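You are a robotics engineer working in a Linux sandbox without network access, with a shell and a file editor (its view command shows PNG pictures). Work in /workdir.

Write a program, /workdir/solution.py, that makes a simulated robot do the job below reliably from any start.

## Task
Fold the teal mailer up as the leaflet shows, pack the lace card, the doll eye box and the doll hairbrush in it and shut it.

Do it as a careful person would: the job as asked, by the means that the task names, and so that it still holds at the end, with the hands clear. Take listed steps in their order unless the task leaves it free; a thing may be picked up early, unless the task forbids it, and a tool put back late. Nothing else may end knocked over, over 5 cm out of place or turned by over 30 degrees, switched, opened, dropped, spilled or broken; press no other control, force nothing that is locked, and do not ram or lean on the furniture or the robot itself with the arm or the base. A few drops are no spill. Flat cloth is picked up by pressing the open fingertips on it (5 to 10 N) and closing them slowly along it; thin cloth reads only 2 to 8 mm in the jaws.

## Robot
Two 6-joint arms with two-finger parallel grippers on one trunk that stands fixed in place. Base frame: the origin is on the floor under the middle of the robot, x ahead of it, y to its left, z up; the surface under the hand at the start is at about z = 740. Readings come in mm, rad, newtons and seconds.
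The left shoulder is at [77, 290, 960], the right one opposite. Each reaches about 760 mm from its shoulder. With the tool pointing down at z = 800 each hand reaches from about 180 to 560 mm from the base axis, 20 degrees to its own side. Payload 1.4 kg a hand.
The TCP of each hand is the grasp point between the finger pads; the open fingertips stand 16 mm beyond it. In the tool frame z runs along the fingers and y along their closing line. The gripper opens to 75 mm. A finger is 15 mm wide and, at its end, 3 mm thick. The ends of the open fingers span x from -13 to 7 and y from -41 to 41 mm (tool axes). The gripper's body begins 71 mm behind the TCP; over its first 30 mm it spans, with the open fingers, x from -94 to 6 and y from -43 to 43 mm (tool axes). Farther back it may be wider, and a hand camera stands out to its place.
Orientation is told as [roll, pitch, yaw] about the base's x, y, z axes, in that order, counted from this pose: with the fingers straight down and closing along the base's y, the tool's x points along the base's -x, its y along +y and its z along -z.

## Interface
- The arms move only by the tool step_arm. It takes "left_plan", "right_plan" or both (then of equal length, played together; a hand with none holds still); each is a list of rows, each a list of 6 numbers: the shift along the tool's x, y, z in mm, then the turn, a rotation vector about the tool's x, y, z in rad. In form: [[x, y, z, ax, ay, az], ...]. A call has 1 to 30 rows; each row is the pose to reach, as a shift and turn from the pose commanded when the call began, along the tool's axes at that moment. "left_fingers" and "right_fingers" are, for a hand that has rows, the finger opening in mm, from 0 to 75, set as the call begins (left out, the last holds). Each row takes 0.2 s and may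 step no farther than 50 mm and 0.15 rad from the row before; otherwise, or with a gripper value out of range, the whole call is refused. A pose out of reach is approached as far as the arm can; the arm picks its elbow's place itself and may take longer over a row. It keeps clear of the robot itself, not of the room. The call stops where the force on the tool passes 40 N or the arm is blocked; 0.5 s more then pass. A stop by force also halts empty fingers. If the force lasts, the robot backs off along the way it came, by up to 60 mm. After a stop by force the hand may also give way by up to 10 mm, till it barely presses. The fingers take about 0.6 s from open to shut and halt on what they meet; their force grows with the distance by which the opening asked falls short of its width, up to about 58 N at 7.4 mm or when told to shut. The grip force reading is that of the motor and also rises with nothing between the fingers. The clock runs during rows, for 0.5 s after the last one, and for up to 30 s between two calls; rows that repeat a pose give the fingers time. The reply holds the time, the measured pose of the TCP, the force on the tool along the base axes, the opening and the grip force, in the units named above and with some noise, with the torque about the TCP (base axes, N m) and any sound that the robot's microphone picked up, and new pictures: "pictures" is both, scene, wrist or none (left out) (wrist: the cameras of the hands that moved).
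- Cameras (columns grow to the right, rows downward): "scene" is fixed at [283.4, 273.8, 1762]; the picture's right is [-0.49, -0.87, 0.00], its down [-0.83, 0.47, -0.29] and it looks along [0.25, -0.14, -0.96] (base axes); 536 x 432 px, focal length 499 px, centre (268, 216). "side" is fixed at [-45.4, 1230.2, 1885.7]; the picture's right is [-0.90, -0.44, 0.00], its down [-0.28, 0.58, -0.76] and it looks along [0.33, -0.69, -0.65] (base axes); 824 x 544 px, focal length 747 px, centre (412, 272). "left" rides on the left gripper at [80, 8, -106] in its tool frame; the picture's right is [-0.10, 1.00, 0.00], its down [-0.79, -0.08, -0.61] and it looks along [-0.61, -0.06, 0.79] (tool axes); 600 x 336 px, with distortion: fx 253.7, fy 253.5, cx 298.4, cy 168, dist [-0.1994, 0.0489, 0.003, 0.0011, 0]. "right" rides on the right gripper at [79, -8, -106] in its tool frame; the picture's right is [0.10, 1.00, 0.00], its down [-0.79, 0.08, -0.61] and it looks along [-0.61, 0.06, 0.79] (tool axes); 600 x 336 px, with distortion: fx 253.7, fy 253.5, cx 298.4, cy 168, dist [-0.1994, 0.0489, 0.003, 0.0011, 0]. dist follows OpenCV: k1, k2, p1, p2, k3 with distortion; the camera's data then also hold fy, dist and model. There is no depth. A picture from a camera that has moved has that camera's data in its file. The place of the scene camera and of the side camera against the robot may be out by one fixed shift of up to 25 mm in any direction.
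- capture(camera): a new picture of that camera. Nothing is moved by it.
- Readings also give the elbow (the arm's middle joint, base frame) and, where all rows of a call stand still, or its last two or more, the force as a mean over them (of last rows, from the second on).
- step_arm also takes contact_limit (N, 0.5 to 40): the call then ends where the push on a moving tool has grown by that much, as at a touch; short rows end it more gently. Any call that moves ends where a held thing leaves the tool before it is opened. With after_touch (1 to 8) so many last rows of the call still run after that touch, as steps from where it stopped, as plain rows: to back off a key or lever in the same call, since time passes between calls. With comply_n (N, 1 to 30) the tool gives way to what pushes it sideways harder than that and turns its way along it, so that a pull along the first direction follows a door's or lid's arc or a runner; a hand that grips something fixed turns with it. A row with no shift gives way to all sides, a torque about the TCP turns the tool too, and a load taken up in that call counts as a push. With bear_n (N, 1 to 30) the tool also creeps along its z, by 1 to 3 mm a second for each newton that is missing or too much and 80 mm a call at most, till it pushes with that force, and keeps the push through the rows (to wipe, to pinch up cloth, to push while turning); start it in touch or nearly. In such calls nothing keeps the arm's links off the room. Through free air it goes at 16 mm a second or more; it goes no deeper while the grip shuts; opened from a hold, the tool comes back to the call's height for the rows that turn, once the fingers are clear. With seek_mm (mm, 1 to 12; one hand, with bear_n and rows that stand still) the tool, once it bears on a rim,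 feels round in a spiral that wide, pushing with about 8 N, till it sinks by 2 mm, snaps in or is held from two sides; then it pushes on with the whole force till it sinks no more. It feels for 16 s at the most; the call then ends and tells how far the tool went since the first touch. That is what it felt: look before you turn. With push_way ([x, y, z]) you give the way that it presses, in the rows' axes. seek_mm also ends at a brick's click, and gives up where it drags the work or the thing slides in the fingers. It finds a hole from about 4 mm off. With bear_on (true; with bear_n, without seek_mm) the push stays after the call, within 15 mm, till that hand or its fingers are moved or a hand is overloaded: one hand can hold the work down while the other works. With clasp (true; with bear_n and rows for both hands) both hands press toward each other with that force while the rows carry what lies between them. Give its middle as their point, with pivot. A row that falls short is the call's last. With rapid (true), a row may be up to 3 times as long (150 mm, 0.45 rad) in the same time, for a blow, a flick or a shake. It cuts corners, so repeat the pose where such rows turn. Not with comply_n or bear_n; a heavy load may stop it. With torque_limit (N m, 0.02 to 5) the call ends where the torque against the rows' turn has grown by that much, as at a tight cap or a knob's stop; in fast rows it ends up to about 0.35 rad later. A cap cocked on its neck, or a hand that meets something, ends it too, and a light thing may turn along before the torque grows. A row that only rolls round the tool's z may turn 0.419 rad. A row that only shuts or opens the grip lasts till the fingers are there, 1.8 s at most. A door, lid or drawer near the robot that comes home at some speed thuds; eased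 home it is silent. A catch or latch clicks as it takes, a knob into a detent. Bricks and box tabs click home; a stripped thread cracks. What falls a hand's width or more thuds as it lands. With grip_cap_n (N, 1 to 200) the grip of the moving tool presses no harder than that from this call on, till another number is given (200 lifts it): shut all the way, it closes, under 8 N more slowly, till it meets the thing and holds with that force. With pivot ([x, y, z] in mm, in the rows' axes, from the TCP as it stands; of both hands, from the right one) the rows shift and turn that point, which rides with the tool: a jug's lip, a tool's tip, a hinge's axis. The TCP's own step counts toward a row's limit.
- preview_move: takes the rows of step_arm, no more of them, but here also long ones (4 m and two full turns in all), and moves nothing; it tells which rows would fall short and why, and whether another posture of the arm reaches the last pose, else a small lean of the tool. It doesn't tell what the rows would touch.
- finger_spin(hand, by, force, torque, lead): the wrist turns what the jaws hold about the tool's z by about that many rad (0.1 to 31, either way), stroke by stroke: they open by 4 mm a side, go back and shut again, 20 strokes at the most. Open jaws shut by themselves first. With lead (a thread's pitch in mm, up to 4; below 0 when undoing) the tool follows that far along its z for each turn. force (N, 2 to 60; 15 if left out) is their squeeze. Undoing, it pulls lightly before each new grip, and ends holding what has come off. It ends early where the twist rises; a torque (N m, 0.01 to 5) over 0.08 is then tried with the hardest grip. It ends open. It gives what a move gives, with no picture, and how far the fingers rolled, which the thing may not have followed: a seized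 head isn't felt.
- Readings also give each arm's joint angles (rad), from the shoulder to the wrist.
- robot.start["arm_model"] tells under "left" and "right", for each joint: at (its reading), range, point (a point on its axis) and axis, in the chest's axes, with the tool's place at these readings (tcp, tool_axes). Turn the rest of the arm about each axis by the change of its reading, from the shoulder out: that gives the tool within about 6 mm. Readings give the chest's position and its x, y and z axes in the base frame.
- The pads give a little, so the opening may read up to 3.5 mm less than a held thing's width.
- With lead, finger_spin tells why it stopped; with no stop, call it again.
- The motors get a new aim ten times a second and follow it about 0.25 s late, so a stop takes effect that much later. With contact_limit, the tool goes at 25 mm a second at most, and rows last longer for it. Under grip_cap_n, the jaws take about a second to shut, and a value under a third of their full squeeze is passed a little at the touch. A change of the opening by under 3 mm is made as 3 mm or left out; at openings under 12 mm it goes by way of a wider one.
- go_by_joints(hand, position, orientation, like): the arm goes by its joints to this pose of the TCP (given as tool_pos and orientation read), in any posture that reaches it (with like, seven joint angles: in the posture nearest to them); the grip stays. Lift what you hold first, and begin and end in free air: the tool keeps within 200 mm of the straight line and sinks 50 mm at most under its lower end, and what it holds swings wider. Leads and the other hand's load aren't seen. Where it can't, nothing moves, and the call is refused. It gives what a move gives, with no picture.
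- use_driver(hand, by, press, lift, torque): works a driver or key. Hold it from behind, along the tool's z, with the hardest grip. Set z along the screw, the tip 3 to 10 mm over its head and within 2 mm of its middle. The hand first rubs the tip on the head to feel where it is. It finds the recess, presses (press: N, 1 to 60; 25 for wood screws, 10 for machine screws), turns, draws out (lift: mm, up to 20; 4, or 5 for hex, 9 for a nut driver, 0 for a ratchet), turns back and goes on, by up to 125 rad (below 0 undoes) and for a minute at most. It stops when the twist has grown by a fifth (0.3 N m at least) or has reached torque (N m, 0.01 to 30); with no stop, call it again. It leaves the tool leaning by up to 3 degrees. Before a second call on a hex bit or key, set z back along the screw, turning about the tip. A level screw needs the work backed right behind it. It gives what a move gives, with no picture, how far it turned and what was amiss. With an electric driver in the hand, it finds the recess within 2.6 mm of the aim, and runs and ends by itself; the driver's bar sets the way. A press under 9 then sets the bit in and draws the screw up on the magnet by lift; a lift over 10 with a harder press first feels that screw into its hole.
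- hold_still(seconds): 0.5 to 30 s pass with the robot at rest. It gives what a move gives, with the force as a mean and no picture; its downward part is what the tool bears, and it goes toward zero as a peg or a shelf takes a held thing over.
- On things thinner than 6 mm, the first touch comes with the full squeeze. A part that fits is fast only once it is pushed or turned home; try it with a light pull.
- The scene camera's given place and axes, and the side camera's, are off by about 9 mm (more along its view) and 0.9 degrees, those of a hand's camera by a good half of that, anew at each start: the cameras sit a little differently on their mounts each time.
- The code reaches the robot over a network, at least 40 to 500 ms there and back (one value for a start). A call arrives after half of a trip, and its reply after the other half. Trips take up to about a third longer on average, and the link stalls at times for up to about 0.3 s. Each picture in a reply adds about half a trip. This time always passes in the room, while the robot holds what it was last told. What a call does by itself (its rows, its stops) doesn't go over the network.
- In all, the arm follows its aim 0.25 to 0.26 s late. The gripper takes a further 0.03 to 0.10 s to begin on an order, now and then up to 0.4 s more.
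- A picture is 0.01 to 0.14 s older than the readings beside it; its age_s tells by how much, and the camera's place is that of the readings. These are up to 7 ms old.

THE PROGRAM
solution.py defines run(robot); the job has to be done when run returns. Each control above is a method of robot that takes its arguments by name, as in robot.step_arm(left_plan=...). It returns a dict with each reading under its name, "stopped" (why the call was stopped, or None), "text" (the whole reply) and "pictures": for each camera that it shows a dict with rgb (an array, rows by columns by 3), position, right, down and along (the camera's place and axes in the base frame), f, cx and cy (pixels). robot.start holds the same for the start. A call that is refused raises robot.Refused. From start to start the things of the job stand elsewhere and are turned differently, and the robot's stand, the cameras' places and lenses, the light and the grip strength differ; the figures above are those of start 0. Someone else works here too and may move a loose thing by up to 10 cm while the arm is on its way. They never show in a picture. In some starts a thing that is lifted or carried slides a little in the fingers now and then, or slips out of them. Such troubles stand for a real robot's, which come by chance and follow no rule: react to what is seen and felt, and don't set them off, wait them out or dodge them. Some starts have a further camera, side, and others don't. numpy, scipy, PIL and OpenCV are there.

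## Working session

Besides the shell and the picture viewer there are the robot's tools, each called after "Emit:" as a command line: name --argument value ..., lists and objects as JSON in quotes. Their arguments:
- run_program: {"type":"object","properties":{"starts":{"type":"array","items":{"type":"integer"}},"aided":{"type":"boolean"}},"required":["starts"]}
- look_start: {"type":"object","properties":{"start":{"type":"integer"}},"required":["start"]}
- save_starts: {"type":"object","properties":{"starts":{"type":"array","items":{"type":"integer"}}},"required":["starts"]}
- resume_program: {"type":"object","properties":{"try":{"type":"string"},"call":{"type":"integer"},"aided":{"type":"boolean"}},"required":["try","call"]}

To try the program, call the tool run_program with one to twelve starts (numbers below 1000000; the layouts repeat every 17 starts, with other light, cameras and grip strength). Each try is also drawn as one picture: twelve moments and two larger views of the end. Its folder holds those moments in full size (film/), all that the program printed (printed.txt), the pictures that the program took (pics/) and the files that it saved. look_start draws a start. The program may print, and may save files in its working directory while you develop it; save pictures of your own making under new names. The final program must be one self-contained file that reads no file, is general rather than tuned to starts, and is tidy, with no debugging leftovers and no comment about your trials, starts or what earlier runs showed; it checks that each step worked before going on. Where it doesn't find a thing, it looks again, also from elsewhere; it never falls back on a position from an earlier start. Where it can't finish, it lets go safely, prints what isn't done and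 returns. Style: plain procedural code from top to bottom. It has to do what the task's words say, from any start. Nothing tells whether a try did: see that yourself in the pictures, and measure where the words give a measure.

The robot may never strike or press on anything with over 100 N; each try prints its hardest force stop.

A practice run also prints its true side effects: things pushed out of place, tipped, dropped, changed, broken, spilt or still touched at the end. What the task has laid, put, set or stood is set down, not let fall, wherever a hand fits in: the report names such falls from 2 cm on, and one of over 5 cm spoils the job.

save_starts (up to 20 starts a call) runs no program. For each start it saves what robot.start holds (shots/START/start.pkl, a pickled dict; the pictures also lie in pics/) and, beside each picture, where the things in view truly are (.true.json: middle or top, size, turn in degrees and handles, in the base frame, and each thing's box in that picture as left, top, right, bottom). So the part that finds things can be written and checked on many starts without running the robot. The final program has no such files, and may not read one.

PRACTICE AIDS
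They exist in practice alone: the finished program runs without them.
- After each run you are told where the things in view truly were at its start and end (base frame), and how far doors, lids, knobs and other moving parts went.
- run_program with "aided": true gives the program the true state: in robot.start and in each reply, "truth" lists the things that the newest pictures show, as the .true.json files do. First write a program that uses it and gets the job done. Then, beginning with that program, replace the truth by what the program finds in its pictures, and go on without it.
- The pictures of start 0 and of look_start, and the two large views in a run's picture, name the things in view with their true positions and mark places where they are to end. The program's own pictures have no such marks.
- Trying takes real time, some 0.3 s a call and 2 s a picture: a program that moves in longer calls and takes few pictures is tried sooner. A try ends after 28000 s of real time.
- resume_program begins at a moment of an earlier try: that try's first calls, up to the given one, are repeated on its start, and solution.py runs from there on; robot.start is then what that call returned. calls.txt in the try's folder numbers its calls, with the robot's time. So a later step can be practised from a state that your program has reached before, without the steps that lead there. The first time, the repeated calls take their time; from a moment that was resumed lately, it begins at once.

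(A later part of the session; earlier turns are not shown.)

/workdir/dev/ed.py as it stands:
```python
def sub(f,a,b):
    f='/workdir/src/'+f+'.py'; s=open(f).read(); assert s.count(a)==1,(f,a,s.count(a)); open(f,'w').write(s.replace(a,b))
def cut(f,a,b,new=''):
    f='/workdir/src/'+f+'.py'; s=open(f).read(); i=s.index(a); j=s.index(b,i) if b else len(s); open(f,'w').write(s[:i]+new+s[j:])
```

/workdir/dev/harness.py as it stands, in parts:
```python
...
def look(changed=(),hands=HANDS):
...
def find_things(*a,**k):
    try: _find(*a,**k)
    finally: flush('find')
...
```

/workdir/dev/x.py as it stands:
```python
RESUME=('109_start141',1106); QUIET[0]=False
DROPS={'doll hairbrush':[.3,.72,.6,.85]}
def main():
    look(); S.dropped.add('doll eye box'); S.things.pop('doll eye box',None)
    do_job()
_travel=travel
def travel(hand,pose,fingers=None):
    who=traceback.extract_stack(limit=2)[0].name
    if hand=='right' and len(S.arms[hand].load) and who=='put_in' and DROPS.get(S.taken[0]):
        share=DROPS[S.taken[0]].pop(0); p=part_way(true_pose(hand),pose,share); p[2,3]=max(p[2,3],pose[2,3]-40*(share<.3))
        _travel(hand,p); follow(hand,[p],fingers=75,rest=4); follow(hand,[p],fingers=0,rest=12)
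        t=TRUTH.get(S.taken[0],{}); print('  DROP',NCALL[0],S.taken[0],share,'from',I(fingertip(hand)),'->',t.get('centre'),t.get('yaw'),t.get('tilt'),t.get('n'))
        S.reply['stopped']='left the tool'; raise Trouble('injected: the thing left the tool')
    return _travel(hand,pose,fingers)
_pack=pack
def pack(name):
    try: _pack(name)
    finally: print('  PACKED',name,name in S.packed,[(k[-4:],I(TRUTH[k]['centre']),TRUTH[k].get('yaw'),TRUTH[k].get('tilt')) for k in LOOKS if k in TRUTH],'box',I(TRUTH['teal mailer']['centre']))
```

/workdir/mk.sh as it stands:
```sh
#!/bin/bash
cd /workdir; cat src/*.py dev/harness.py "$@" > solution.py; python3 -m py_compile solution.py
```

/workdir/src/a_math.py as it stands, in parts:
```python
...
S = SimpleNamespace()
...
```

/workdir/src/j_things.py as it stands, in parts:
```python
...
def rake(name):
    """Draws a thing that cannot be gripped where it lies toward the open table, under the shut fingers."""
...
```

```bash
cd /workdir && cat src/j_things.py src/k_lid.py
```

```text
# ---------------------------------------------------------------- moving the things

# Where each thing can be gripped: how far along it, the fingers' turn against it (degrees), its width there, and the cost.
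GRIPS = {"lace card": [(0, 0, 44, 0)], "doll eye box": [(0, 0, 40, 0), (0, 90, 52, 2)], "doll hairbrush": [(-12, 0, 13, 0), (-28, 0, 13, 2)]}
PACKING_PLACE = vec(385, 72, 0)
SLOTS = {"lace card": (5, 44), "doll eye box": (0, -45), "doll hairbrush": (4, -1)}


def make_grasps(name):
    """Ways to grip a thing, the best first, with the hand's pose in the thing's frame. Those of cost 0 fit in the mailer."""
    grasps = []
    for (along, twist, width, cost), flip, skew, pitch, roll in product(
            GRIPS[name], (0, 180), (0, 15, -15, 30, -30, 42, -42, 54, -54), (29, 22, 36, 40, 44, 10, 0, -12), (0, 9, -9, 17, -17)):
        span = width / np.cos(np.radians(skew)) + 22 * np.tan(np.radians(abs(skew)))
        if span > 67 or span * np.sin(np.radians(abs(roll))) > 11 or (abs(skew) > 15 and along == -12):
            continue
        ahead = turn([0, 0, np.radians(twist + flip + skew)])[:, 0]
        R, opening = turn(np.radians(roll) * ahead) @ attitude(leaning(ahead, pitch), -ahead), min(span + 26, 75)
        grasps.append(SimpleNamespace(
            hold=resting(R, vec(along, 0, 1.5) + pitch / 9 * ahead, opening), opening=opening, width=width, span=span, pitch=pitch,
            turn=twist + flip + skew, cost=cost + abs(skew) / 10 + abs(roll) / 5 + max(abs(pitch - 29) - 7, 0) / 7))
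    return sorted(grasps, key=lambda grasp: (grasp.cost, abs(grasp.pitch - 29)))


def above(pose, height=45):
    """A pose over another; far out, it is drawn a little toward the arm's base."""
    inward = (S.arms["right"].points[0] - pose[:3, 3]) * (1, 1, 0)
    return raised(pose, height * (UP + np.interp(np.linalg.norm(inward), (380, 480), (0, 0.25)) * unit(inward)))


def is_free(pose, opening, room, elbow=38):
    """Whether the right hand has room in a pose and over it, with its elbow bent by so many degrees or more."""
    q = posture("right", pose)
    if q is None or room(q, opening) < 4:
        return False
    high, miss = motor_angles("right", above(pose), q)
    return miss < 1 and room(high, 75 * (opening > 0)) > 4 and min(q[ELBOW], high[ELBOW]) > np.radians(elbow)


def choose_grasp(name, place):
    """The best grasp of a thing for which there is room, or None."""
    room, grasps = surroundings("right", name), make_grasps(name)
    for elbow, grasp in product((32, 24), grasps):
        if is_free(on_table(*place) @ grasp.hold, grasp.opening, room, elbow):
            return grasp
    return None


def spare_room(middles, goal):
    """How far balls on the table are from the mailer, on its way to a goal, and from where its right flap is taken up."""
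    stops = [SimpleNamespace(place=place, angles=S.mailer.angles) for place in np.linspace(S.mailer.place, goal, 5)]
    gaps = [panel_gaps(vec(list(panel_poses(stop).values())), middles - 6 * UP, THING_BALL).min(0) for stop in stops]
    if S.mailer.angles["right outer"] < 45:
        gaps.append(box_gaps((vec(-68, -300, 0), vec(62, -240, 20), 0), apply(inverse(on_table(*goal)), middles), THING_BALL))
    return np.min(gaps, 0)


def clearances(name, places, goal):
    """How far a thing would be from all else at these places."""
    others = np.vstack([thing_balls(n, place) for n, place in S.things.items() if n != name] + [1e4 * UP])
    middles = np.vstack([thing_balls(name, place) for place in places])
    gaps = [cdist(middles, others).min(1) - 30, middles[:, 0] - S.station[0] - TABLE_EDGE + 3, spare_room(middles, goal) - 5]
    return np.min(gaps + [box_gaps(box, middles, THING_BALL) for box in S.obstacles], 0).reshape(len(places), -1).min(1)


def choose_spot(name, grasp, goal):
    """A place on the table where a thing is out of the way and easy to grip again."""
    base, ranked, room = S.arms["right"].points[0], [], surroundings("right", name)
    for x in np.arange(S.station[0] + TABLE_EDGE + 30, 641, 12):
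        rows = vec(list(product([x], np.arange(S.station[1] - 200, -20, 12), np.radians([0, 17, -17, 35, -35, 60, -60, 90, -90]))))
        places = np.c_[rows[:, :2], np.arctan2(rows[:, 1] - base[1], x - base[0]) + rows[:, 2] - np.radians(grasp.turn)]
        gaps, reach = clearances(name, places, goal), np.hypot(x - base[0], rows[:, 1] - base[1])
        merits = np.minimum(gaps, 18) + np.minimum(gaps, 70) / 10 - abs(reach - 430) / 30 - 4 * abs(rows[:, 2]) - 9 * (rows[:, 1] < S.station[1])
        ranked += [(merit, place) for merit, place, gap in zip(merits, places, gaps) if gap > 7]
    ranked, distinct = [place for _, place in sorted(ranked, key=lambda row: -row[0])], np.zeros((0, 3))
    for place in ranked:
        if not (abs(distinct - place) < (20, 20, 0.35)).all(1).any():
            distinct = np.vstack([distinct, place])
    for places, laters in ((distinct, [later for later in make_grasps(name) if later.cost == 0]), (ranked, [grasp])):
        for place in places:
            if is_free(on_table(*place) @ grasp.hold, grasp.span + 14, room):
                if any(is_free(on_table(*place) @ later.hold, later.opening + 6, room) for later in laters):
                    return place
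    raise Trouble(f"there is no room to put the {name} aside")


def rake(name):
    """Draws a thing that cannot be gripped where it lies toward the open table, under the shut fingers."""
    place, base, room = S.things[name], S.arms["right"].points[0], surroundings("right", name)
    outward, ranked = unit((place - base) * (1, 1, 0)), []
    for angle, length in product(np.radians(np.arange(0, 360, 20)), (45, 75)):
        shift = length * turn([0, 0, angle])[:, 0]
        gaps = clearances(name, place + np.outer(np.linspace(0, 1, 6), shift), S.mailer.place)
        if gaps.min() > min(gaps[0], 0) - 6:
            ranked.append((min(gaps[-1], 45) - abs(np.hypot(*(place + shift - base)[:2]) - 430) / 3, shift))
    for _, shift in sorted(ranked, key=lambda row: -row[0])[:6]:
        for lean, skew, roll in product((30, 45, 58, 15), np.radians((0, -20, 20, -40, 40, -60)), np.radians((0, -45, 45, -90))):
            ahead = turn([0, 0, skew]) @ outward
            R, top = attitude(leaning(ahead, lean), -ahead) @ turn([0, 0, roll]), vec(*place[:2], TABLE + 14)
            if all(is_free(resting(R, point), 0, room, 24) for point in (top, top + shift)):
                press_down("right", R, top, force=4)
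                follow("right", [resting(R, top + shift)], step=6, push=1.5 * unit(shift) - 4 * UP, rest=3)
                return lift_off("right")
    raise Trouble(f"there is no way to get at the {name}")


def approach(name):
    """Brings the open right hand over a thing, looking until that stays where it is. Gives the grasp."""
    for _ in range(6):
        if name not in S.things:
            find_things([name])
        planned = S.things[name]
        grasp = choose_grasp(name, planned)
        if grasp is None:
            rake(name)
            del S.things[name]
            continue
        travel("right", above(on_table(*planned) @ grasp.hold), 75)
        view = take_view("right")
        fit, place = locate_thing(view, name, planned, 65)
        if fit < SURE:
            fit, place = locate_thing(view, name, planned, 130)
        if fit < SURE:
            del S.things[name]
            continue
        if name != "doll hairbrush":
            place[2] = planned[2] + wrap(place[2] - planned[2], np.pi)
        S.things[name] = place
        near = np.hypot(*(place - planned)[:2]) < 14 and abs(wrap(place[2] - planned[2])) < 0.25
        if near and is_free(on_table(*place) @ grasp.hold, grasp.opening, surroundings("right", name), 22):
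            return grasp
    raise Trouble(f"the {name} was not found again from close by")


def pick_up(name, grasp):
    pose, arm = on_table(*S.things[name]) @ grasp.hold, S.arms["right"]
    follow("right", [above(pose, 22)], step=10, fingers=grasp.opening)
    settle("right", 1.5)
    follow("right", [above(pose, 10), pose], step=4, push=[0 * UP, -1.5 * UP], jolts=1)
    if fingertip("right")[2] > apply(pose, TIP)[2] + 6:
        raise Trouble(f"the fingers came down on the {name}")
    follow("right", [pose], fingers=0, push=-1.5 * UP, rest=8, grip_cap_n=14)
    if not grasp.width - 7 < S.reply["right_grip_width"] < grasp.span + 7:
        raise Trouble(f"the fingers did not close on the {name}")
    S.taken = (name, S.things[name], pose)
    arm.load = apply(inverse(pose), thing_balls(name, S.things.pop(name)))
    follow("right", [pose, above(pose, 12), above(pose)], step=9)


def put_down(pose, top):
    """Lowers what the right hand holds from a pose on top to one below, lets go of it and rises again."""
    rise = unit(top[:3, 3] - pose[:3, 3])
    follow("right", [raised(pose, 14 * rise)], step=12)
    settle("right", 1.5)
    width = follow("right", [pose], step=4, push=-UP)["right_grip_width"]
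    if width < 5:
        raise Trouble("the fingers have lost what they held")
    S.arms["right"].load = np.zeros((0, 3))
    follow("right", [pose], fingers=width + 13, rest=3, grip_cap_n=200)
    follow("right", [raised(pose, 22 * rise), top], step=10)


def put_on_table(name, place, pose):
    travel("right", above(pose))
    put_down(pose, above(pose))
    S.things[name] = place


def put_aside(name, grasp, goal):
    place = choose_spot(name, grasp, goal)
    pick_up(name, grasp)
    put_on_table(name, place, on_table(*place) @ grasp.hold)


def put_in(name, grasp):
    """Sets a thing in its slot, with the hand leaning clear of the lid and of the nearer side wall."""
    travel("left", PARKED["left"])
    pick_up(name, grasp)
    u, v = SLOTS[name]
    tilt = np.radians([v / 11, grasp.pitch - 29, 0])
    slot = frame(turn(tilt), (u, v, CARD + abs(tilt[:2]) @ SIZES[name][::-1] / 2))
    pose = on_table(*S.mailer.place) @ slot @ on_table(0, 0, -np.radians(grasp.turn), 0) @ grasp.hold
    travel("right", raised(pose, 98 * UP))
    make_sure("right")
    put_down(pose, raised(pose, 98 * UP))


def clear_way(goal):
    """Puts aside the things that lie where the blank is to be slid and worked on, as far as that can be done."""
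    def in_way():
        return [name for name, place in S.things.items() if spare_room(thing_balls(name, place), goal).min() < 9 and tried.count(name) < 3]

    tried = []
    while in_way():
        name = min(in_way(), key=lambda n: (tried.count(n), S.things[n][0]))
        try:
            grasp = approach(name)
            if name in in_way():
                put_aside(name, grasp, goal)
        except Trouble as trouble:
            back_off(trouble)
        tried.append(name)
        find_things(LOOKS, look())


def is_fuller(views):
    """Whether the pictures show something that is not teal on the mailer's floor, besides what has been packed before."""
    cells = [cell for cell in product(range(-48, 49, 8), range(-80, 81, 8))
             if all((abs(vec(cell) - SLOTS[name]) > vec(SIZES[name]) / 2 + 8).any() for name in S.packed)]
    points, votes = vec([spot(*cell, CARD + 10) for cell in cells]), 0
    for view in views:
        pixels = project(view.picture, view.camera, points)
        clear = (ray_hits(panel_poses(S.mailer), view.camera[:3, 3], points).min(1) > 1) & (sample(view.free, pixels) > 0.9)
        votes += clear * np.sign(0.22 - sample(view.tint, pixels))
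    return (votes > 0).sum() > 14


def is_on_table(name, views):
    """Searches for a thing that may have slipped out of the fingers; it may also have fallen into the mailer."""
    S.things.pop(name, None)
    try:
        find_things([name], views)
    except Trouble:
        if is_fuller(views):
            return False
        raise
    if (abs(apply(inverse(on_table(*S.mailer.place)), vec(*S.things[name][:2], 0))[:2]) < (60, 90)).all():
        del S.things[name]
    return name in S.things


def pack(name):
    for _ in range(8):
        set_in = False
        try:
            slide_box(PACKING_PLACE)
            grasp = approach(name)
            if grasp.cost == 0:
                put_in(name, grasp)
                set_in = True
            else:
                put_aside(name, grasp, S.mailer.place)
        except Trouble as trouble:
            back_off(trouble)
        views = look()
        if (set_in and is_fuller(views)) or not is_on_table(name, views):
            S.aside = np.zeros(3)
            return S.packed.append(name)
    raise Trouble(f"the {name} is not packed")


# ---------------------------------------------------------------- the lid

LID_PLACE = vec(395, 85, np.radians(-6))


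def wall_grip(hand, clear=False):
    """The pose of a hand astride its own side wall, or clear above it; once the wing is folded it keeps to the front."""
    pitch, u, low, high = (44, -26, 58, 165) if S.mailer.angles[f"{hand} wing"] > 45 else (32, -4, 42, 102)
    return tip_at(slanted(pitch, 0, 180), spot(u, 94.5 * SIDES[hand], high if clear else low))


def grip_side(hand):
    travel(hand, wall_grip(hand, clear=True), 40)
    make_sure(hand)
    follow(hand, [wall_grip(hand)], step=10)
    settle(hand)
    follow(hand, [wall_grip(hand)], fingers=0, rest=6, grip_cap_n=40)
    if not 5 < S.reply[hand + "_grip_width"] < 13:
        raise Trouble(f"the {hand} fingers did not close on the side wall")


def draw_away():
    """Slides the mailer by its floor, away from the robot, which leaves no room for a hand that grips a side wall."""
    R, shift = aimed(0, 12, 90), vec(385 - S.mailer.place[0], 0, 0)
    travel("left", resting(R, spot(-10, 12, 105)), 0)
    press_down("left", R, spot(-10, 12, CARD), force=9)
    S.mailer.place = S.mailer.place + shift
    follow("left", [resting(R, spot(-10, 12, CARD))], step=7, push=vec(4, 0, -9), rest=3)
    lift_off("left", 100)
    look()


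def hold_side(hand, goal):
    """Takes hold of the hand's own side wall, slides the mailer to a place by it and presses it down."""
    if S.mailer.place[0] < 338:
        draw_away()
    grip_side(hand)
    poses = []
    for S.mailer.place in np.linspace(S.mailer.place, goal + S.aside, 6)[1:]:
        poses.append(wall_grip(hand))
    follow(hand, poses, step=8)
    settle(hand)
    follow(hand, [wall_grip(hand)], push=-5 * UP)


def leave_side(hand):
    follow(hand, [wall_grip(hand)])
    follow(hand, [wall_grip(hand)], fingers=40, rest=2, grip_cap_n=200)
    follow(hand, [wall_grip(hand, clear=True)], step=10)


def slide_box(goal):
    if np.hypot(*(S.mailer.place - goal - S.aside)[:2]) > 12 or abs(S.mailer.place[2] - goal[2]) > 0.08:
        hand = "right" if S.mailer.place[1] < 130 and S.mailer.angles["right outer"] > 80 else "left"
        hold_side(hand, goal)
        leave_side(hand)
        look()


def hold_for_lid(hand):
    """Holds the mailer by a side wall where both hands reach its lid, and checks that with the free hand's camera."""
    hold_side(hand, LID_PLACE)
    look(hands=[other(hand)])


def tuck_grip(angle, opening=CARD, back=0.0):
    """The pose of the right hand with its outer pad on the tuck, or so far back from there; it turns along up to 75 degrees."""
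    pointing = vec(-0.707, 0.707, 0)
    R = panel_at("tuck", min(angle, 75))[:3, :3] @ attitude(pointing, vec(-1, 0, 0))
    inward = panel_at("tuck", min(angle, 75))[:3, 2]
    return tip_at(R, apply(panel_at("tuck", angle), (294, -42, 0)) + inward * opening / 2 - back * R[:, 2], vec(3.5, 0, 16))


def bend_tuck():
    """Takes the tuck by its right corner and turns it forward; then one pad alone pushes it farther."""
    hold_for_lid("left")
    start = S.mailer.angles["tuck"]
    travel("right", tuck_grip(start, back=70), 36)
    follow("right", [tuck_grip(start)], step=10)
    settle("right")
    follow("right", [tuck_grip(start)], fingers=0, rest=5)
    for angle in np.linspace(start, 75, 10)[1:]:
        guide("right", [tuck_grip(angle)], np.eye(3), way(1.2, 0), (2, 1, 1))
    for angle in np.linspace(75, 120, 8)[1:]:
        opening = 0.8 * (angle - 68)
        guide("right", [tuck_grip(angle, opening)], np.eye(3), way(1.2, 0, -3.8), (1.5, 1, 2), fingers=opening)
    follow("right", [tuck_grip(angle, opening) for angle in (105, 92, 80)] + [raised(tuck_grip(72, opening), 8 * UP)], step=8)
    follow("right", [raised(tuck_grip(72, opening, 70), 10 * UP)], step=12)
    S.mailer.angles["tuck"] = 62
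    stand_by("right")
    leave_side("left")


def wing_pose(side, angle):
    """The pose and opening of a hand with its front fingertip on a wing's back and the other behind the lid."""
    s = SIDES[side]
    point = apply(panel_at(f"{side} wing", angle), (192, 135 * s, -1.7))
    pointing = leaning(bearing(-s * np.interp(angle, (45, 130), (76, 90))), 55 if side == "left" else 82)
    R = attitude(pointing, np.cross(way(-1, 0), pointing))
    backward = R[:, 1] * np.sign(R[:, 1] @ way(1, 0))
    opening = np.clip((spot(62, 0, 0) - point) @ way(1, 0) + np.interp(angle, (0, 60, 90, 130, 165), (110, 50, 25, 8, 0)), 0, 75)
    return tip_at(R, point + backward * (opening / 2 + 1.7)), opening


def fold_wing(side):
    hold_for_lid(other(side))
    name, start = f"{side} wing", S.mailer.angles[f"{side} wing"]
    travel(side, raised(wing_pose(side, start - 25)[0], way(5, 40 * SIDES[side], 10)), 75)
    follow(side, [wing_pose(side, start - 20)[0], wing_pose(side, start - 6)[0]], step=8)
    for angle in np.r_[np.arange(start, 121, 10), 128, 136, 143, 150, 156, 161, 165]:
        pose, opening = wing_pose(side, angle)
        push = np.interp(angle, (0, 100, 140), (1.3, 2, 0))
        guide(side, [pose], panel_at(name, angle)[:3, :3], (0, 0, push), (1, 1, 2), fingers=opening)
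    for angle in (150, 130, 110, 90, 70):
        pose, opening = wing_pose(side, angle)
        follow(side, [pose], step=10, fingers=opening, rest=0)
    follow(side, [raised(pose, way(0, 45 * SIDES[side], 10))], step=12)
    S.mailer.angles[name] = 88
    stand_by(side)
    leave_side(other(side))


def corner_pose(lid, tuck, gap=0.0, lever=36):
    """The right hand's pose and opening with one fingertip on the lid's back and the other on the tuck, or so far off it."""
    poses, back = panel_poses(refolded({"lid": lid, "tuck": tuck})), vec(219, -40, 0)
    across = apply(inverse(poses["lid"]) @ poses["tuck"], (253 + lever, -40, 0)) - back
    tilt, opening = turn([0, np.arctan2(across[0], across[2]), 0]), min(np.linalg.norm(across) + gap, 75)
    R = tilt @ attitude(vec(-np.interp(lid, (0, 60), (0.27, 0.53)), 1, 0), vec(0, -1, 0))
    return poses["lid"] @ tip_at(R, back + tilt @ vec(5.5, 0, opening / 2)), opening


def lead_corner(lid, tuck, down, forward, gap=0.0, lever=36):
    """One step of the right hand, pushing down along the lid and forward on it with so many N."""
    pose, opening = corner_pose(lid, tuck, gap, lever)
    guide("right", [pose], panel_at("lid", lid)[:3, :3], (-down, 0, forward), (1.5, 1.5, 3), fingers=opening)


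def tuck_in():
    """Pinches the tuck against the lid and swings both down till the tuck is behind the front wall.

    The finger behind the lid leans on it first, and the hand turns about that, so that the lid cannot give way to the other finger.
    Meanwhile the left hand bears on a side wall's top.
    """
    if S.mailer.angles["lid"] < 8:
        slide_box(LID_PLACE)
    lid, tuck = S.mailer.angles["lid"], S.mailer.angles["tuck"]
    press_down("left", aimed(-90, 30, 180), spot(-15, 93.5, WALL + 4))
    first, opening = corner_pose(lid - 9, tuck, 14)
    travel("right", raised(first, way(0, -25, 30)), opening)
    follow("right", [first, corner_pose(lid - 2, tuck, 14)[0]], step=8)
    leaning_lid, pinched_lid = min(lid + 9, 51), min(lid + 22, 51)
    lead_corner((lid + leaning_lid) / 2, tuck, 0, 0.8, 14)
    lead_corner(leaning_lid, tuck, 0, 1.6, 7)
    for lid, tuck, down in np.linspace((leaning_lid, tuck, 1), (pinched_lid, 114, 3), 9):
        lead_corner(lid, tuck, down, 1.8)
    for lid in np.linspace(pinched_lid, 67, 7)[1:]:
        lead_corner(lid, 114, 3, 2.2)
    for lid, tuck, lever, down in ((70, 106, 32, 2), (73, 90, 27, 0.5), (77, 68, 22, 0), (81, 38, 18, 0)):
        lead_corner(lid, tuck, down, 3, lever=lever)
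    last = corner_pose(62, 38, lever=18)[0]
    follow("right", [last, raised(last, way(0, -25, 30))], step=8)
    S.mailer.angles.update(lid=74, tuck=100)
    lift_off("left")


def press_lid():
    def pose_at(lid, height=0):
        return resting(slanted(8, -24, 90), apply(panel_at("lid", lid), (236, 10, 0)) + height * UP)

    start = S.mailer.angles["lid"]
    travel("left", pose_at(start, 30), 0)
    make_sure("left")
    follow("left", [pose_at(start, 6)], step=8)
    guide("left", [pose_at(lid) for lid in np.linspace(start, 90, 5)], np.eye(3), -2 * UP, (1, 1, 3))
    bear("left", -7 * UP)
    S.mailer.angles.update(lid=90, tuck=88)
    lift_off("left", 50)


def shut_lid():
    """Tucks the lid in unless it is so already, and presses it home once the pictures show that."""
    def tucked():
        return S.mailer.angles["lid"] > 60 and S.mailer.angles["tuck"] > 85

    if not tucked():
        tuck_in()
        look(["lid"])
    if tucked():
        press_lid()
```

```bash
cd /workdir && ls runs | tail -8; cat dev/harness.py | head -120; cat dev/tr.py; cat dev/brief.sh
```

```text
105_start140
105_start141
106_start141
107_start141
108_start141
109_start141
110_start141
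111_start141
# ---- development harness (not part of the final program)
import pickle, os, time, json, copy, traceback
np.set_printoptions(precision=1, suppress=True, linewidth=200)
import builtins; QUIET=[True]; _out=open('out.txt','w')
def print(*a,**k):
    builtins.print(*a,**k,file=_out,flush=True)
    if not QUIET[0]: builtins.print(*a,**k)
LOG=[]; NCALL=[0]; TRUTH={}; VIEWS=[]; DEBUG=set(); STOP=[None]
I=lambda x:' '.join(f'{v:.0f}' for v in x)
def tname(k): return k.replace(' wall top',' top').replace(' wall','').replace('lid wing','wing').replace('tuck flap','tuck')
short=lambda k:''.join(w[0].upper() for w in k.split()[:-1])+k.split()[-1]
_call=call
def call(name,**a):
    r=_call(name,**a); NCALL[0]+=1
    for t in r.get('truth',[]): TRUTH[tname(t['name'].replace('teal mailer ',''))]=dict(t,n=NCALL[0])
    if r.get('stopped') and 'left the tool' not in r['stopped']: print('STOPPED',NCALL[0],r['stopped'])
    for l in r['text'].split('\n'):
        if 'out of reach' in l: print('  REACH',NCALL[0],l[:6],l[55:160])
        if any(w in l.lower() for w in('sound','click','thud','heard')): print('  SOUND',NCALL[0],l)
    LOG.append(dict(n=NCALL[0],name=name,r={k:v for k,v in r.items() if k!='pictures'},true={h:true_pose(h) for h in HANDS},q={h:S.arms[h].q.copy() for h in HANDS},aim={h:S.arms[h].aim.copy() for h in HANDS},goal={h:getattr(S.arms[h],'goal',None) for h in HANDS}))
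    return r
_take=take_view
def take_view(name):
    v=_take(name); v.n=NCALL[0]; v.truth={k:t for k,t in TRUTH.items() if t['n']==NCALL[0]}
    w=copy.copy(v); del w.teal,w.bright,w.tint,w.free; w.mailer=copy.deepcopy(S.mailer); w.hands={h:true_pose(h) for h in HANDS}; w.qs={h:S.arms[h].q.copy() for h in HANDS}; w.openings={h:S.reply[h+'_grip_width'] for h in HANDS}; VIEWS.append(w); return v
def checkpoint():
    call('hold_still',seconds=0.5)
    pickle.dump({k:v for k,v in vars(S).items() if k!='robot'},open(f'ck_{NCALL[0]}.pkl','wb')); return NCALL[0]
def restore(robot):
    import glob
    for f in sorted(glob.glob('/workdir/runs/*/ck_[0-9]*.pkl'),reverse=True):
        if os.path.basename(f)!='ck_%d.pkl'%RESUME[1] or os.path.basename(os.path.dirname(f))!=RESUME[0]: continue
        vars(S).update(pickle.load(open(f,'rb'))); S.robot=robot; NCALL[0]=RESUME[1]
        for a in S.arms.values(): a.lost=getattr(a,'lost',True)
        S.dropped=getattr(S,'dropped',set()); S.caution=getattr(S,'caution',0); S.working=getattr(S,'working','right'); S.aside=getattr(S,'aside',np.zeros(3))
        if abs(robot.start['time_s']-S.reply['time_s'])>.3: print('TIME MISMATCH',robot.start['time_s'],S.reply['time_s'])
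        return
    raise SystemExit('no checkpoint')
def dump(): pickle.dump(dict(log=LOG,views=VIEWS,S={k:v for k,v in vars(S).items() if k!='robot'}),open('log.pkl','wb'))
def note(label,cams=('scene',),only=None):
    n0=NCALL[0]; [take_view(c) for c in cams]
    m=TRUTH.get('teal mailer',{}); A={k:t['now'] for k,t in TRUTH.items() if 'now' in t and t['n']>n0 and k in FOLDS}
    print(f"  {label} [{NCALL[0]}] {I(m.get('centre',[]))} y{m.get('yaw',0)+90:.0f} t{m.get('tilt')}",' '.join(f"{short(k)}={a:.0f}" for k,a in sorted(A.items()) if abs(a)>1.5 and (not only or any(o in k for o in only))))
def here(h): return apply(inverse(on_table(*S.mailer.place)),fingertip(h))
def rep(h,s,c=('side',),only=None): note(f'{s} push {I(S.arms[h].push)}|tip {I(here(h))}|lag {I(apply(S.arms[h].goal,TIP)-fingertip(h))}|w{S.reply[h+"_grip_width"]:.0f}',c,only)
SHARE=[]; _read=read_mailer
def read_mailer(*a,**k): r=_read(*a,**k); SHARE.append(r); return r
_look=look; LAST={}; LAGS={}
def look(changed=(),hands=HANDS):
    n0=NCALL[0]; SHARE.clear(); who=traceback.extract_stack(limit=2)[0].name
    try: views=_look(changed,hands)
    finally:
        m=TRUTH.get('teal mailer'); A=S.mailer.angles; p=S.mailer.place
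        T={k:t['now'] for k,t in TRUTH.items() if 'now' in t and t['n']>n0 and k in FOLDS}
        off=f" off {I(p[:2]-m['centre'][:2])} {np.degrees(p[2])-90-m['yaw']:.0f}"+(f" TILT{m['tilt']}" if m.get('tilt') else '') if m and m['n']>n0 else ''
        show=[k for k in FOLDS if k in changed or abs(A[k]-T.get(k,A[k]))>5 or abs(A[k]-LAST.get(k,0))>6]; LAST.update(A)
        print(f"{who[:9]} t{S.reply['time_s']:.0f} ({I(p[:2])} {np.degrees(p[2]):.0f}){off} s"+','.join('%.0f'%(100*s) for s in SHARE),' '.join(f"{short(k)}={A[k]:.0f}"+(f"/{T[k]:.0f}" if k in T else '') for k in show),*[f'{k[:6]}~{v:.0f}' for k,v in LAGS.items()],end=' '); LAGS.clear()
    print('ck',checkpoint() if len(hands)==2 else '-')
    if STOP[0] and STOP[0](): raise SystemExit
    return views
_sure=make_sure
def make_sure(hand):
    view=take_view(hand); f,e=rim_counts([view],[view.camera],S.mailer,PANELS,6)
    if f.sum()<.75*e.sum(): print('  sure',NCALL[0],f.sum(),e.sum())
    if f.sum()<0.45*e.sum()-10: raise Trouble("the mailer is not where it was")
_locate=locate_thing; FITS=[]
def locate_thing(view,name,middle,reach):
    f,p=_locate(view,name,middle,reach); t=TRUTH.get(name); FITS.append(f"{name[-4:]}:{view.name[0]}{100*f:.0f}"+(f"({I(p[:2]-t['centre'][:2])} {wrap(np.degrees(p[2])-t['yaw'],360 if 'brush' in name else 180):.0f})" if t else '')); return f,p
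def flush(label):
    print(' ',label,*FITS); FITS.clear()
_find=find_things
def find_things(*a,**k):
    try: _find(*a,**k)
    finally: flush('find')
_pick=pick_up
def pick_up(name,grasp):
    try: _pick(name,grasp)
    finally: flush(f"pick[{NCALL[0]}] c{grasp.cost:.1f} p{grasp.pitch} t{grasp.turn} w{S.reply['right_grip_width']:.0f}")
_back=back_off
def back_off(trouble):
    print('  at',NCALL[0],[f.name for f in traceback.extract_tb(trouble.__traceback__)][1:],end=' '); _back(trouble)
_ready=get_ready
def get_ready():
    _ready(); print('ready',len(S.sightings),'station',I(S.station),'ck',checkpoint())
_run=run; RESUME=None
def run(robot):
    t=time.time()
    try:
        if RESUME: restore(robot); main()
        else: _run(robot)
    except SystemExit: pass
    except Trouble as e: print('TROUBLE',e)
    except Exception: print(traceback.format_exc()); builtins.print('CRASH')
    finally: dump(); QUIET[0]=False; print('real',round(time.time()-t),'cpu',round(time.process_time()),'sim',S.reply['time_s'])
def main(): do_job()
_guide=guide; WATCH=dict(every=0,cams=('scene',),only=None,n=0)
def guide(hand,poses,axes,pushes,most,step=8,fingers=None,slack=24):
    c=len(poses)
    for pose,R,push in zip(poses,np.broadcast_to(axes,(c,3,3)),np.broadcast_to(pushes,(c,3))):
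        try: _guide(hand,[pose],R,push,most,step,fingers,slack); WATCH['n']+=1
        finally: who=[f.name for f in traceback.extract_stack() if f.name not in('sweep','guide','lead_side')][-1]; LAGS[who]=max(LAGS.get(who,0),np.linalg.norm(apply(pose,TIP)-fingertip(hand)))
        if WATCH['every'] and (WATCH['n']-1)%WATCH['every']==0: rep(hand,hand[0],WATCH['cams'],WATCH['only'])
def end_of(side,label,cams=('scene','side')):
    n0=NCALL[0]
    for c in cams:
        take_view(c)
        if all(TRUTH.get(f'{side} {k}',{}).get('n',0)>n0 for k in('outer','top','inner')): break
    A={k:TRUTH[k]['now'] for k in FOLDS if k in TRUTH and TRUTH[k]['n']>n0 and 'now' in TRUTH[k]}; g=lambda k:A.get(f'{side} {k}',np.nan)
    o,t,i=np.radians([g('outer'),g('top'),g('inner')]); v=73*np.cos(o)+7*np.cos(o+t)+70.2*np.cos(o+t+i); z=73*np.sin(o)+7*np.sin(o+t)+70.2*np.sin(o+t+i)
    print(f"  {label} [{NCALL[0]}] o{g('outer'):.0f} t{g('top'):.0f} i{g('inner'):.0f} end {v+7:.1f} {z-2.8:.1f} | tip {I(here(side))} w{S.reply[side+'_grip_width']:.1f} g{S.reply[side+'_grip_force']:.0f} F{I(S.reply[side+'_contact_force'])} clicks {S.clicks}")
_job=do_job
def do_job():
    _job(); n0=NCALL[0]
    for c in ('scene','left','right')+(('side',) if 'side' in S.robot.start.get('pictures',{}) or RESUME else ()):
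        try: take_view(c)
        except Trouble: pass
    g=lambda k:(f"{TRUTH[k]['now']:.0f}"+('' if TRUTH[k]['n']>n0 else '?')) if k in TRUTH and 'now' in TRUTH[k] else '-'
    print('END',*[f'{short(k)}={g(k)}' for k in FOLDS])
_pack0=pack
def pack(name):
# tr.py run lo hi names... : true place and angles call by call
exec(open('/workdir/dev/off.py').read())
L=load(sys.argv[1]); lo,hi=int(sys.argv[2]),int(sys.argv[3]); names=[a.replace('_',' ') for a in sys.argv[4:]]
I=lambda x:' '.join('%d'%round(v) for v in x)
for e in L['log']:
    if lo<=e['n']<=hi and e['name']!='capture':
        T={tname(t['name'].replace('teal mailer ','')):t for t in e['r'].get('truth',[])}; m=T.get('teal mailer'); r=e['r']
        print(e['n'],*[f"{h[0]} {I(apply(e['true'][h],TIP)-(0,0,740))} w{r[h+'_grip_width']:.0f} F{I(r[h+'_contact_force'])} |" for h in HANDS],(I(m['centre'])+' y%d'%(m['yaw']+90)+(' t%s'%m['tilt'] if m.get('tilt') else '')) if m else '-',*[f"{k}={T[k].get('now',0):.0f}" if 'now' in T[k] else f"{k}={I(T[k]['centre'])}" for k in names if k in T],'CLICK'*r['text'].count('click'))
#!/bin/bash
# brief.sh RUN : the notable lines of each start
for d in runs/$1_start*; do echo "== $d"; grep -E "Backing|STOPPED|REACH|TROUBLE|Not fin|END|Trace|Error|ready|sure|TILT" $d/out.txt | cut -c1-200; done
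```

```bash
cd /workdir && cat runs/111_start141/out.txt | cut -c1-220; python3 dev/tr.py 111.141 1172 1196 doll_hairbrush
```

```text
main t2192 (384 71 0) off -3 4 0 s96 front=90 back=90 LFear=88/90 LBear=85 Lwing=22/22 Louter=91/90 Ltop=94/83 Linner=90/96 RFear=85/90 RBear=84 Router=91/90 Rtop=103/85 Rinner=83 ck 1113
  PACKED lace card True [('card', '387 119 751', 5.0, 0), (' box', '406 -171 748', -149.0, 180), ('rush', '595 -211 748', -94.0, 0)] box 387 67 741
  find  box:r91(-1 4 -1)
  pick[1129] c0.0 p29 t0 w40  box:r95(-1 7 -1)
pack t2266 (381 68 2) off -4 3 0 s96 Ltop=94/83 Linner=90/96 RBear=84/90 Rtop=104/85 Rinner=82/95 ck 1147
  PACKED doll eye box True [('card', '382 115 751', 7.0, 0), (' box', '386 18 751', -177.0, 180), ('rush', '595 -211 748', -94.0, 0)] box 385 65 741
  pick[1158] c0.0 p29 t180 w14 rush:r86(-3 7 0)
  SOUND 1160 heard: thud
  DROP 1161 doll hairbrush 0.3 from 524 -109 845 -> [513.0, -127.0, 748.0] -108.0 0 1161
  at 1161 ['put_in', 'travel'] Backing off: injected: the thing left the tool
pack t2317 (381 69 2) off -4 4 0 s97 Ltop=94/83 Linner=90/96 Rtop=104/85 Rinner=82/95 ck 1172
  find rush:r31(-5 206 -164) rush:s88(-4 3 1)
  pick[1180] c0.0 p29 t180 w14 rush:r89(-4 8 -1)
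  SOUND 1182 heard: thud
  DROP 1183 doll hairbrush 0.72 from 431 17 848 -> [420.0, 5.0, 748.0] -164.0 0 1183
  at 1183 ['put_in', 'travel'] Backing off: injected: the thing left the tool
pack t2372 (364 154 16) off -4 3 0 s31,27,89 Ltop=94/83 Linner=90/96 RFear=84/90 RBear=84/90 Rtop=104/85 Rinner=81/95 ck 1194
  find rush:r90(-4 5 1) rush:s89(-4 3 1)
slide_box t2416 (390 71 0) off -3 4 0 s96 Ltop=94/82 Linner=90/97 RFear=84/90 Rtop=105/85 Rinner=81/95 ck 1219
  find rush:r82(-2 4 -5)
  pick[1235] c2.6 p44 t195 w45 rush:r86(-0 7 1)
  at 1235 ['put_aside', 'pick_up', 'pick_up'] Backing off: the fingers came down on the doll hairbrush
pack t2509 (389 -16 19) off -4 3 0 s21,90 Ltop=94/82 RFear=84/90 RBear=81/90 Rtop=105/85 Rinner=81/95 ck 1245
  find rush:r37(-114 169 109) rush:s24(-16 195 -138) rush:r82(-1 4 -2)
slide_box t2567 (387 71 -0) off -3 3 -0 s96 Ltop=94/82 Linner=90/97 Rtop=106/84 Rinner=80/96 ck 1275
  pick[1286] c2.6 p44 t195 w14 rush:r89(2 7 0) rush:r89(2 8 0)
pack t2618 (387 71 -0) off -3 3 -0 s96 Ltop=95/82 Linner=90/97 RBear=83/90 Rtop=106/84 Rinner=79/96 ck 1302
  find rush:r29(27 294 -103) rush:s35(-160 244 77) rush:r91(-1 5 0)
  pick[1317] c0.0 p29 t180 w14 rush:r89(-1 6 0)
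  SOUND 1319 heard: thud
  DROP 1320 doll hairbrush 0.6 from 440 -44 845 -> [442.0, -58.0, 748.0] -164.0 0 1320
  at 1320 ['put_in', 'travel'] Backing off: injected: the thing left the tool
pack t2689 (385 107 8) off -3 3 0 s97 LBear=84/90 Ltop=95/82 Linner=90/97 RBear=84/90 Rtop=106/84 Rinner=79/96 ck 1331
  find rush:r88(-4 3 -1) rush:s90(-6 3 1)
slide_box t2725 (386 72 -0) off -4 3 -0 s95 Ltop=95/82 Linner=90/97 RBear=84/90 Rtop=107/83 Rinner=78/97 ck 1354
  sure 1357 9 28
  find rush:r25(114 -332 -14) rush:r47(31 16 40) rush:r88(-2 6 0)
  find rush:r85(-3 8 0) rush:r23(163 -328 164) rush:r43(35 18 41) rush:r88(-3 6 1)
  pick[1396] c13.3 p-12 t150 w14 rush:r87(-1 7 1)
pack t2966 (386 72 -0) off -4 3 -0 s96 LBear=84/90 Ltop=95/82 Linner=90/97 RFear=84/90 RBear=84/90 Rtop=108/83 Rinner=78/97 ck 1411
  find rush:r30(97 228 -116) rush:s35(-92 174 64) rush:r89(-2 3 0)
  pick[1426] c0.0 p29 t180 w14 rush:r89(-1 7 0)
  DROP 1430 doll hairbrush 0.85 from 408 39 843 -> [407.0, 36.0, 767.0] 179.0 0 1430
  at 1430 ['put_in', 'travel'] Backing off: injected: the thing left the tool
pack t3042 (390 71 3) off -4 4 1 s96 Ltop=95/82 Linner=90/98 RFear=85/90 Rtop=108/83 Rinner=77/97 ck 1440
  find rush:r42(-5 18 1) rush:s16(-3 3 -5) rush:r30(190 -435 -3) rush:r30(54 -31 -101) rush:r63(5 16 1)
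  PACKED doll hairbrush True [('card', '394 122 751', 7.0, 0), (' box', '394 20 751', -175.0, 180), ('rush', '407 36 767', 179.0, 0)] box 394 67 741
hold_for_ t3097 (392 85 -5) off -5 3 1 s94 Ltop=95/82 RFear=85/90 Rtop=108/83 Rinner=77/98 ck -
fold t3164 (392 84 -5) off -4 4 0 s95 Lwing=93/94 Ltop=95/82 Linner=90/98 RBear=84/90 Rtop=109/82 Rinner=77/98 fold_w~5 ck 1507
hold_for_ t3190 (395 86 -6) off -1 4 -0 s95 LBear=84/90 Ltop=95/81 Linner=90/99 Rtop=109/82 ck -
fold t3254 (391 87 -6) off -4 4 0 s95 LBear=84/90 Ltop=95/80 Linner=90/100 RFear=85/90 Rwing=93/93 Rtop=109/81 Rinner=76/98 fold_w~7 ck 1566
hold_for_ t3278 (397 84 -6) off -3 5 -0 s93 LBear=84/90 Ltop=95/80 Linner=90/101 Rtop=110/81 ck -
fold t3340 (398 83 -6) off -2 4 0 s94 tuck=67/66 Ltop=95/78 Linner=90/101 RFear=85/90 Rtop=110/81 Rinner=75/98 bend_t~8 ck 1619
shut_lid t3403 (392 81 -8) off -5 3 0 s99 lid=83/83 tuck=97/96 Ltop=95/78 Linner=90/101 Rtop=110/81 Rinner=75/98 lead_c~8 ck 1657
fold t3425 (392 82 -8) off -5 4 0 s99 lid=85/91 tuck=94/88 Ltop=96/78 Linner=90/101 Rtop=111/81 Rinner=74/98 press_~5 ck 1674
END front=89 back=91 lid=91 tuck=88 LFear=90? LBear=90? Lwing=93 Louter=90 Ltop=78 Linner=101 RFear=90? RBear=90? Rwing=93 Router=90 Rtop=81 Rinner=98
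real 861 cpu 269 sim 3427.8
1172 l 341 228 230 w0 F-3 1 -2 | r 342 -95 231 w0 F4 2 0 | 385 65 741 y2 doll hairbrush=513 -127 748 
1173 l 342 228 230 w0 F-2 1 -1 | r 504 -116 49 w75 F0 -1 1 | 385 65 741 y2 doll hairbrush=513 -127 748 
1175 l 236 431 266 w0 F2 0 2 | r 504 -116 48 w75 F1 -1 2 | 385 65 741 y2 doll hairbrush=513 -127 748 
1176 l 233 431 265 w0 F3 2 4 | r 504 -116 48 w75 F1 -1 1 | 385 65 741 y2 doll hairbrush=513 -127 748 
1177 l 233 431 264 w0 F1 1 1 | r 509 -107 26 w39 F0 0 0 | 385 65 741 y2 doll hairbrush=513 -127 748 
1178 l 233 431 264 w0 F1 2 2 | r 510 -105 3 w39 F-4 -2 3 | 385 65 741 y2 doll hairbrush=513 -127 748 
1179 l 233 431 264 w0 F2 1 2 | r 512 -106 2 w14 F2 0 0 | 385 65 741 y2 doll hairbrush=509 -126 748 
1180 l 232 431 264 w0 F1 2 2 | r 503 -110 48 w14 F4 1 -1 | 385 65 741 y2 doll hairbrush=500 -130 793 
1181 l 232 431 264 w0 F1 1 1 | r 431 16 105 w14 F-3 -3 0 | 369 146 741 y15 doll hairbrush=420 6 851 
1182 l 232 431 264 w0 F2 1 2 | r 430 19 104 w75 F1 0 -1 | 368 151 741 y16 doll hairbrush=420 5 748 
1183 l 232 431 264 w0 F2 2 1 | r 431 17 108 w30 F0 1 -2 | 368 151 741 y16 doll hairbrush=420 5 748 
1184 l 232 431 264 w0 F1 1 1 | r 430 18 108 w50 F-1 -1 -1 | 368 151 741 y16 doll hairbrush=420 5 748 
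1185 l 232 431 264 w0 F1 1 1 | r 398 5 198 w50 F1 -1 -1 | 368 151 741 y16 doll hairbrush=420 5 748 
1186 l 339 230 228 w0 F-3 0 -3 | r 398 5 199 w50 F0 0 -2 | 368 151 741 y16 doll hairbrush=420 5 748 
1187 l 340 228 227 w0 F-5 1 -3 | r 398 5 199 w50 F0 0 -2 | 368 151 741 y16 doll hairbrush=420 5 748 
1188 l 340 227 227 w0 F-3 1 -2 | r 365 -59 204 w50 F-2 -1 -2 | 368 151 741 y16 doll hairbrush=420 5 748 
1189 l 340 227 228 w0 F-3 1 -2 | r 341 -92 231 w0 F-1 0 -1 | 368 151 741 y16 doll hairbrush=420 5 748 
1190 l 340 227 228 w0 F-2 1 -1 | r 341 -92 231 w0 F0 0 -1 | 368 151 741 y16 doll hairbrush=420 5 748 
1194 l 341 227 228 w0 F-2 0 -2 | r 341 -92 231 w0 F-1 0 -1 | 368 151 741 y16 doll hairbrush=420 5 748 
1195 l 332 243 100 w40 F0 -1 2 | r 341 -92 232 w0 F0 0 -2 | 368 151 741 y16 doll hairbrush=420 5 748 
```

```bash
cd /workdir && python3 dev/tr.py 111.141 1222 1246 doll_hairbrush;  python3 dev/tr.py 111.141 1317 1324 doll_hairbrush
```

```text
1222 l 346 234 234 w0 F1 0 -1 | r 417 10 25 w0 F1 0 2 | 393 67 741 y0 doll hairbrush=420 -46 748 
1223 l 346 234 235 w0 F0 1 0 | r 420 11 22 w0 F-1 -2 8 | 393 67 741 y0 doll hairbrush=420 -46 748 
1224 l 346 234 235 w0 F0 0 -1 | r 422 -73 12 w0 F2 4 1 | 384 -8 743 y9 t1 doll hairbrush=429 -115 748 
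1225 l 346 234 235 w0 F0 0 0 | r 424 -72 41 w0 F0 0 -2 | 383 -9 741 y10 doll hairbrush=430 -116 748 
1226 l 345 234 235 w0 F0 0 -1 | r 414 -163 211 w0 F-7 -2 -3 | 383 -9 741 y10 doll hairbrush=430 -116 748 
1227 l 345 234 235 w0 F1 -1 0 | r 419 -170 209 w0 F-1 0 -1 | 383 -9 741 y10 doll hairbrush=430 -116 748 
1228 l 345 234 235 w0 F1 0 -1 | r 420 -170 209 w0 F-3 -1 -1 | 383 -9 741 y10 doll hairbrush=430 -116 748 
1230 l 346 234 235 w0 F0 0 -2 | r 390 -115 226 w74 F2 0 3 | 383 -9 741 y10 doll hairbrush=430 -116 748 
1231 l 346 234 235 w0 F0 -1 -1 | r 441 -109 53 w74 F0 1 3 | 384 -10 743 y11 t1 doll hairbrush=430 -116 748 
1233 l 346 235 236 w0 F0 -1 0 | r 445 -101 29 w45 F-2 -1 2 | 388 -21 741 y18 doll hairbrush=435 -125 748 
1234 l 346 235 236 w0 F0 0 0 | r 443 -104 27 w45 F3 1 -2 | 388 -22 741 y18 doll hairbrush=435 -126 748 
1235 l 346 235 236 w0 F1 -1 0 | r 449 -97 15 w45 F-4 -2 9 | 393 -19 741 y19 doll hairbrush=435 -127 748 
1236 l 346 235 236 w0 F1 -1 0 | r 450 -97 15 w66 F0 0 0 | 393 -19 741 y19 doll hairbrush=435 -127 748 
1237 l 346 235 236 w0 F1 1 -1 | r 409 -131 91 w66 F3 2 -1 | 393 -19 741 y19 doll hairbrush=435 -127 748 
1238 l 350 232 228 w0 F-3 1 -1 | r 409 -131 91 w66 F2 2 -2 | 393 -19 741 y19 doll hairbrush=435 -127 748 
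1239 l 351 231 228 w0 F-3 0 -1 | r 398 -100 146 w66 F-5 -3 -1 | 393 -19 741 y19 doll hairbrush=435 -127 748 
1240 l 351 231 228 w0 F-2 2 -1 | r 349 -88 231 w0 F-4 -3 -3 | 393 -19 741 y19 doll hairbrush=435 -127 748 
1241 l 351 231 229 w0 F-3 1 -2 | r 349 -88 231 w0 F-4 -3 -3 | 393 -19 741 y19 doll hairbrush=435 -127 748 
1245 l 351 231 229 w0 F-3 2 -2 | r 349 -88 231 w0 F-3 -3 -2 | 393 -19 741 y19 doll hairbrush=435 -127 748 
1246 l 351 231 229 w0 F-1 1 -1 | r 359 -134 225 w0 F-3 -1 -1 | 393 -19 741 y19 doll hairbrush=435 -127 748 
1317 l 231 433 265 w0 F2 1 1 | r 491 -216 51 w14 F2 0 -3 | 390 68 741 y0 doll hairbrush=480 -223 796 
1318 l 231 433 265 w0 F2 1 2 | r 442 -47 100 w14 F-3 -4 0 | 387 104 741 y7 doll hairbrush=432 -52 846 
1319 l 231 433 265 w0 F2 1 1 | r 439 -44 103 w75 F0 0 -2 | 388 104 741 y8 doll hairbrush=442 -58 748 
1320 l 231 433 265 w0 F1 0 1 | r 440 -44 105 w30 F1 1 -1 | 388 104 741 y8 doll hairbrush=442 -58 748 
1321 l 231 433 265 w0 F1 1 2 | r 440 -44 106 w50 F-1 -1 0 | 388 104 741 y8 doll hairbrush=442 -58 748 
1322 l 231 433 265 w0 F2 1 1 | r 406 -48 193 w50 F0 -1 -2 | 388 104 741 y8 doll hairbrush=442 -58 748 
1323 l 347 236 230 w0 F-4 2 -3 | r 406 -47 194 w50 F0 0 -2 | 388 104 741 y8 doll hairbrush=442 -58 748 
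1324 l 347 233 228 w0 F-3 2 -2 | r 406 -47 195 w50 F1 -1 -2 | 388 104 741 y8 doll hairbrush=442 -58 748 
```

```bash
cd /workdir && python3 - <<'E'
import sys; sys.path.insert(0,'dev')
from ed import *
sub('j_things',"""            rake(name)
            del S.things[name]
            continue
""","""            rake(name)
            find_things([name], look())
            continue
""")
E
: > dev/x.py && ./mk.sh dev/x.py
```

```text
(no output)
```

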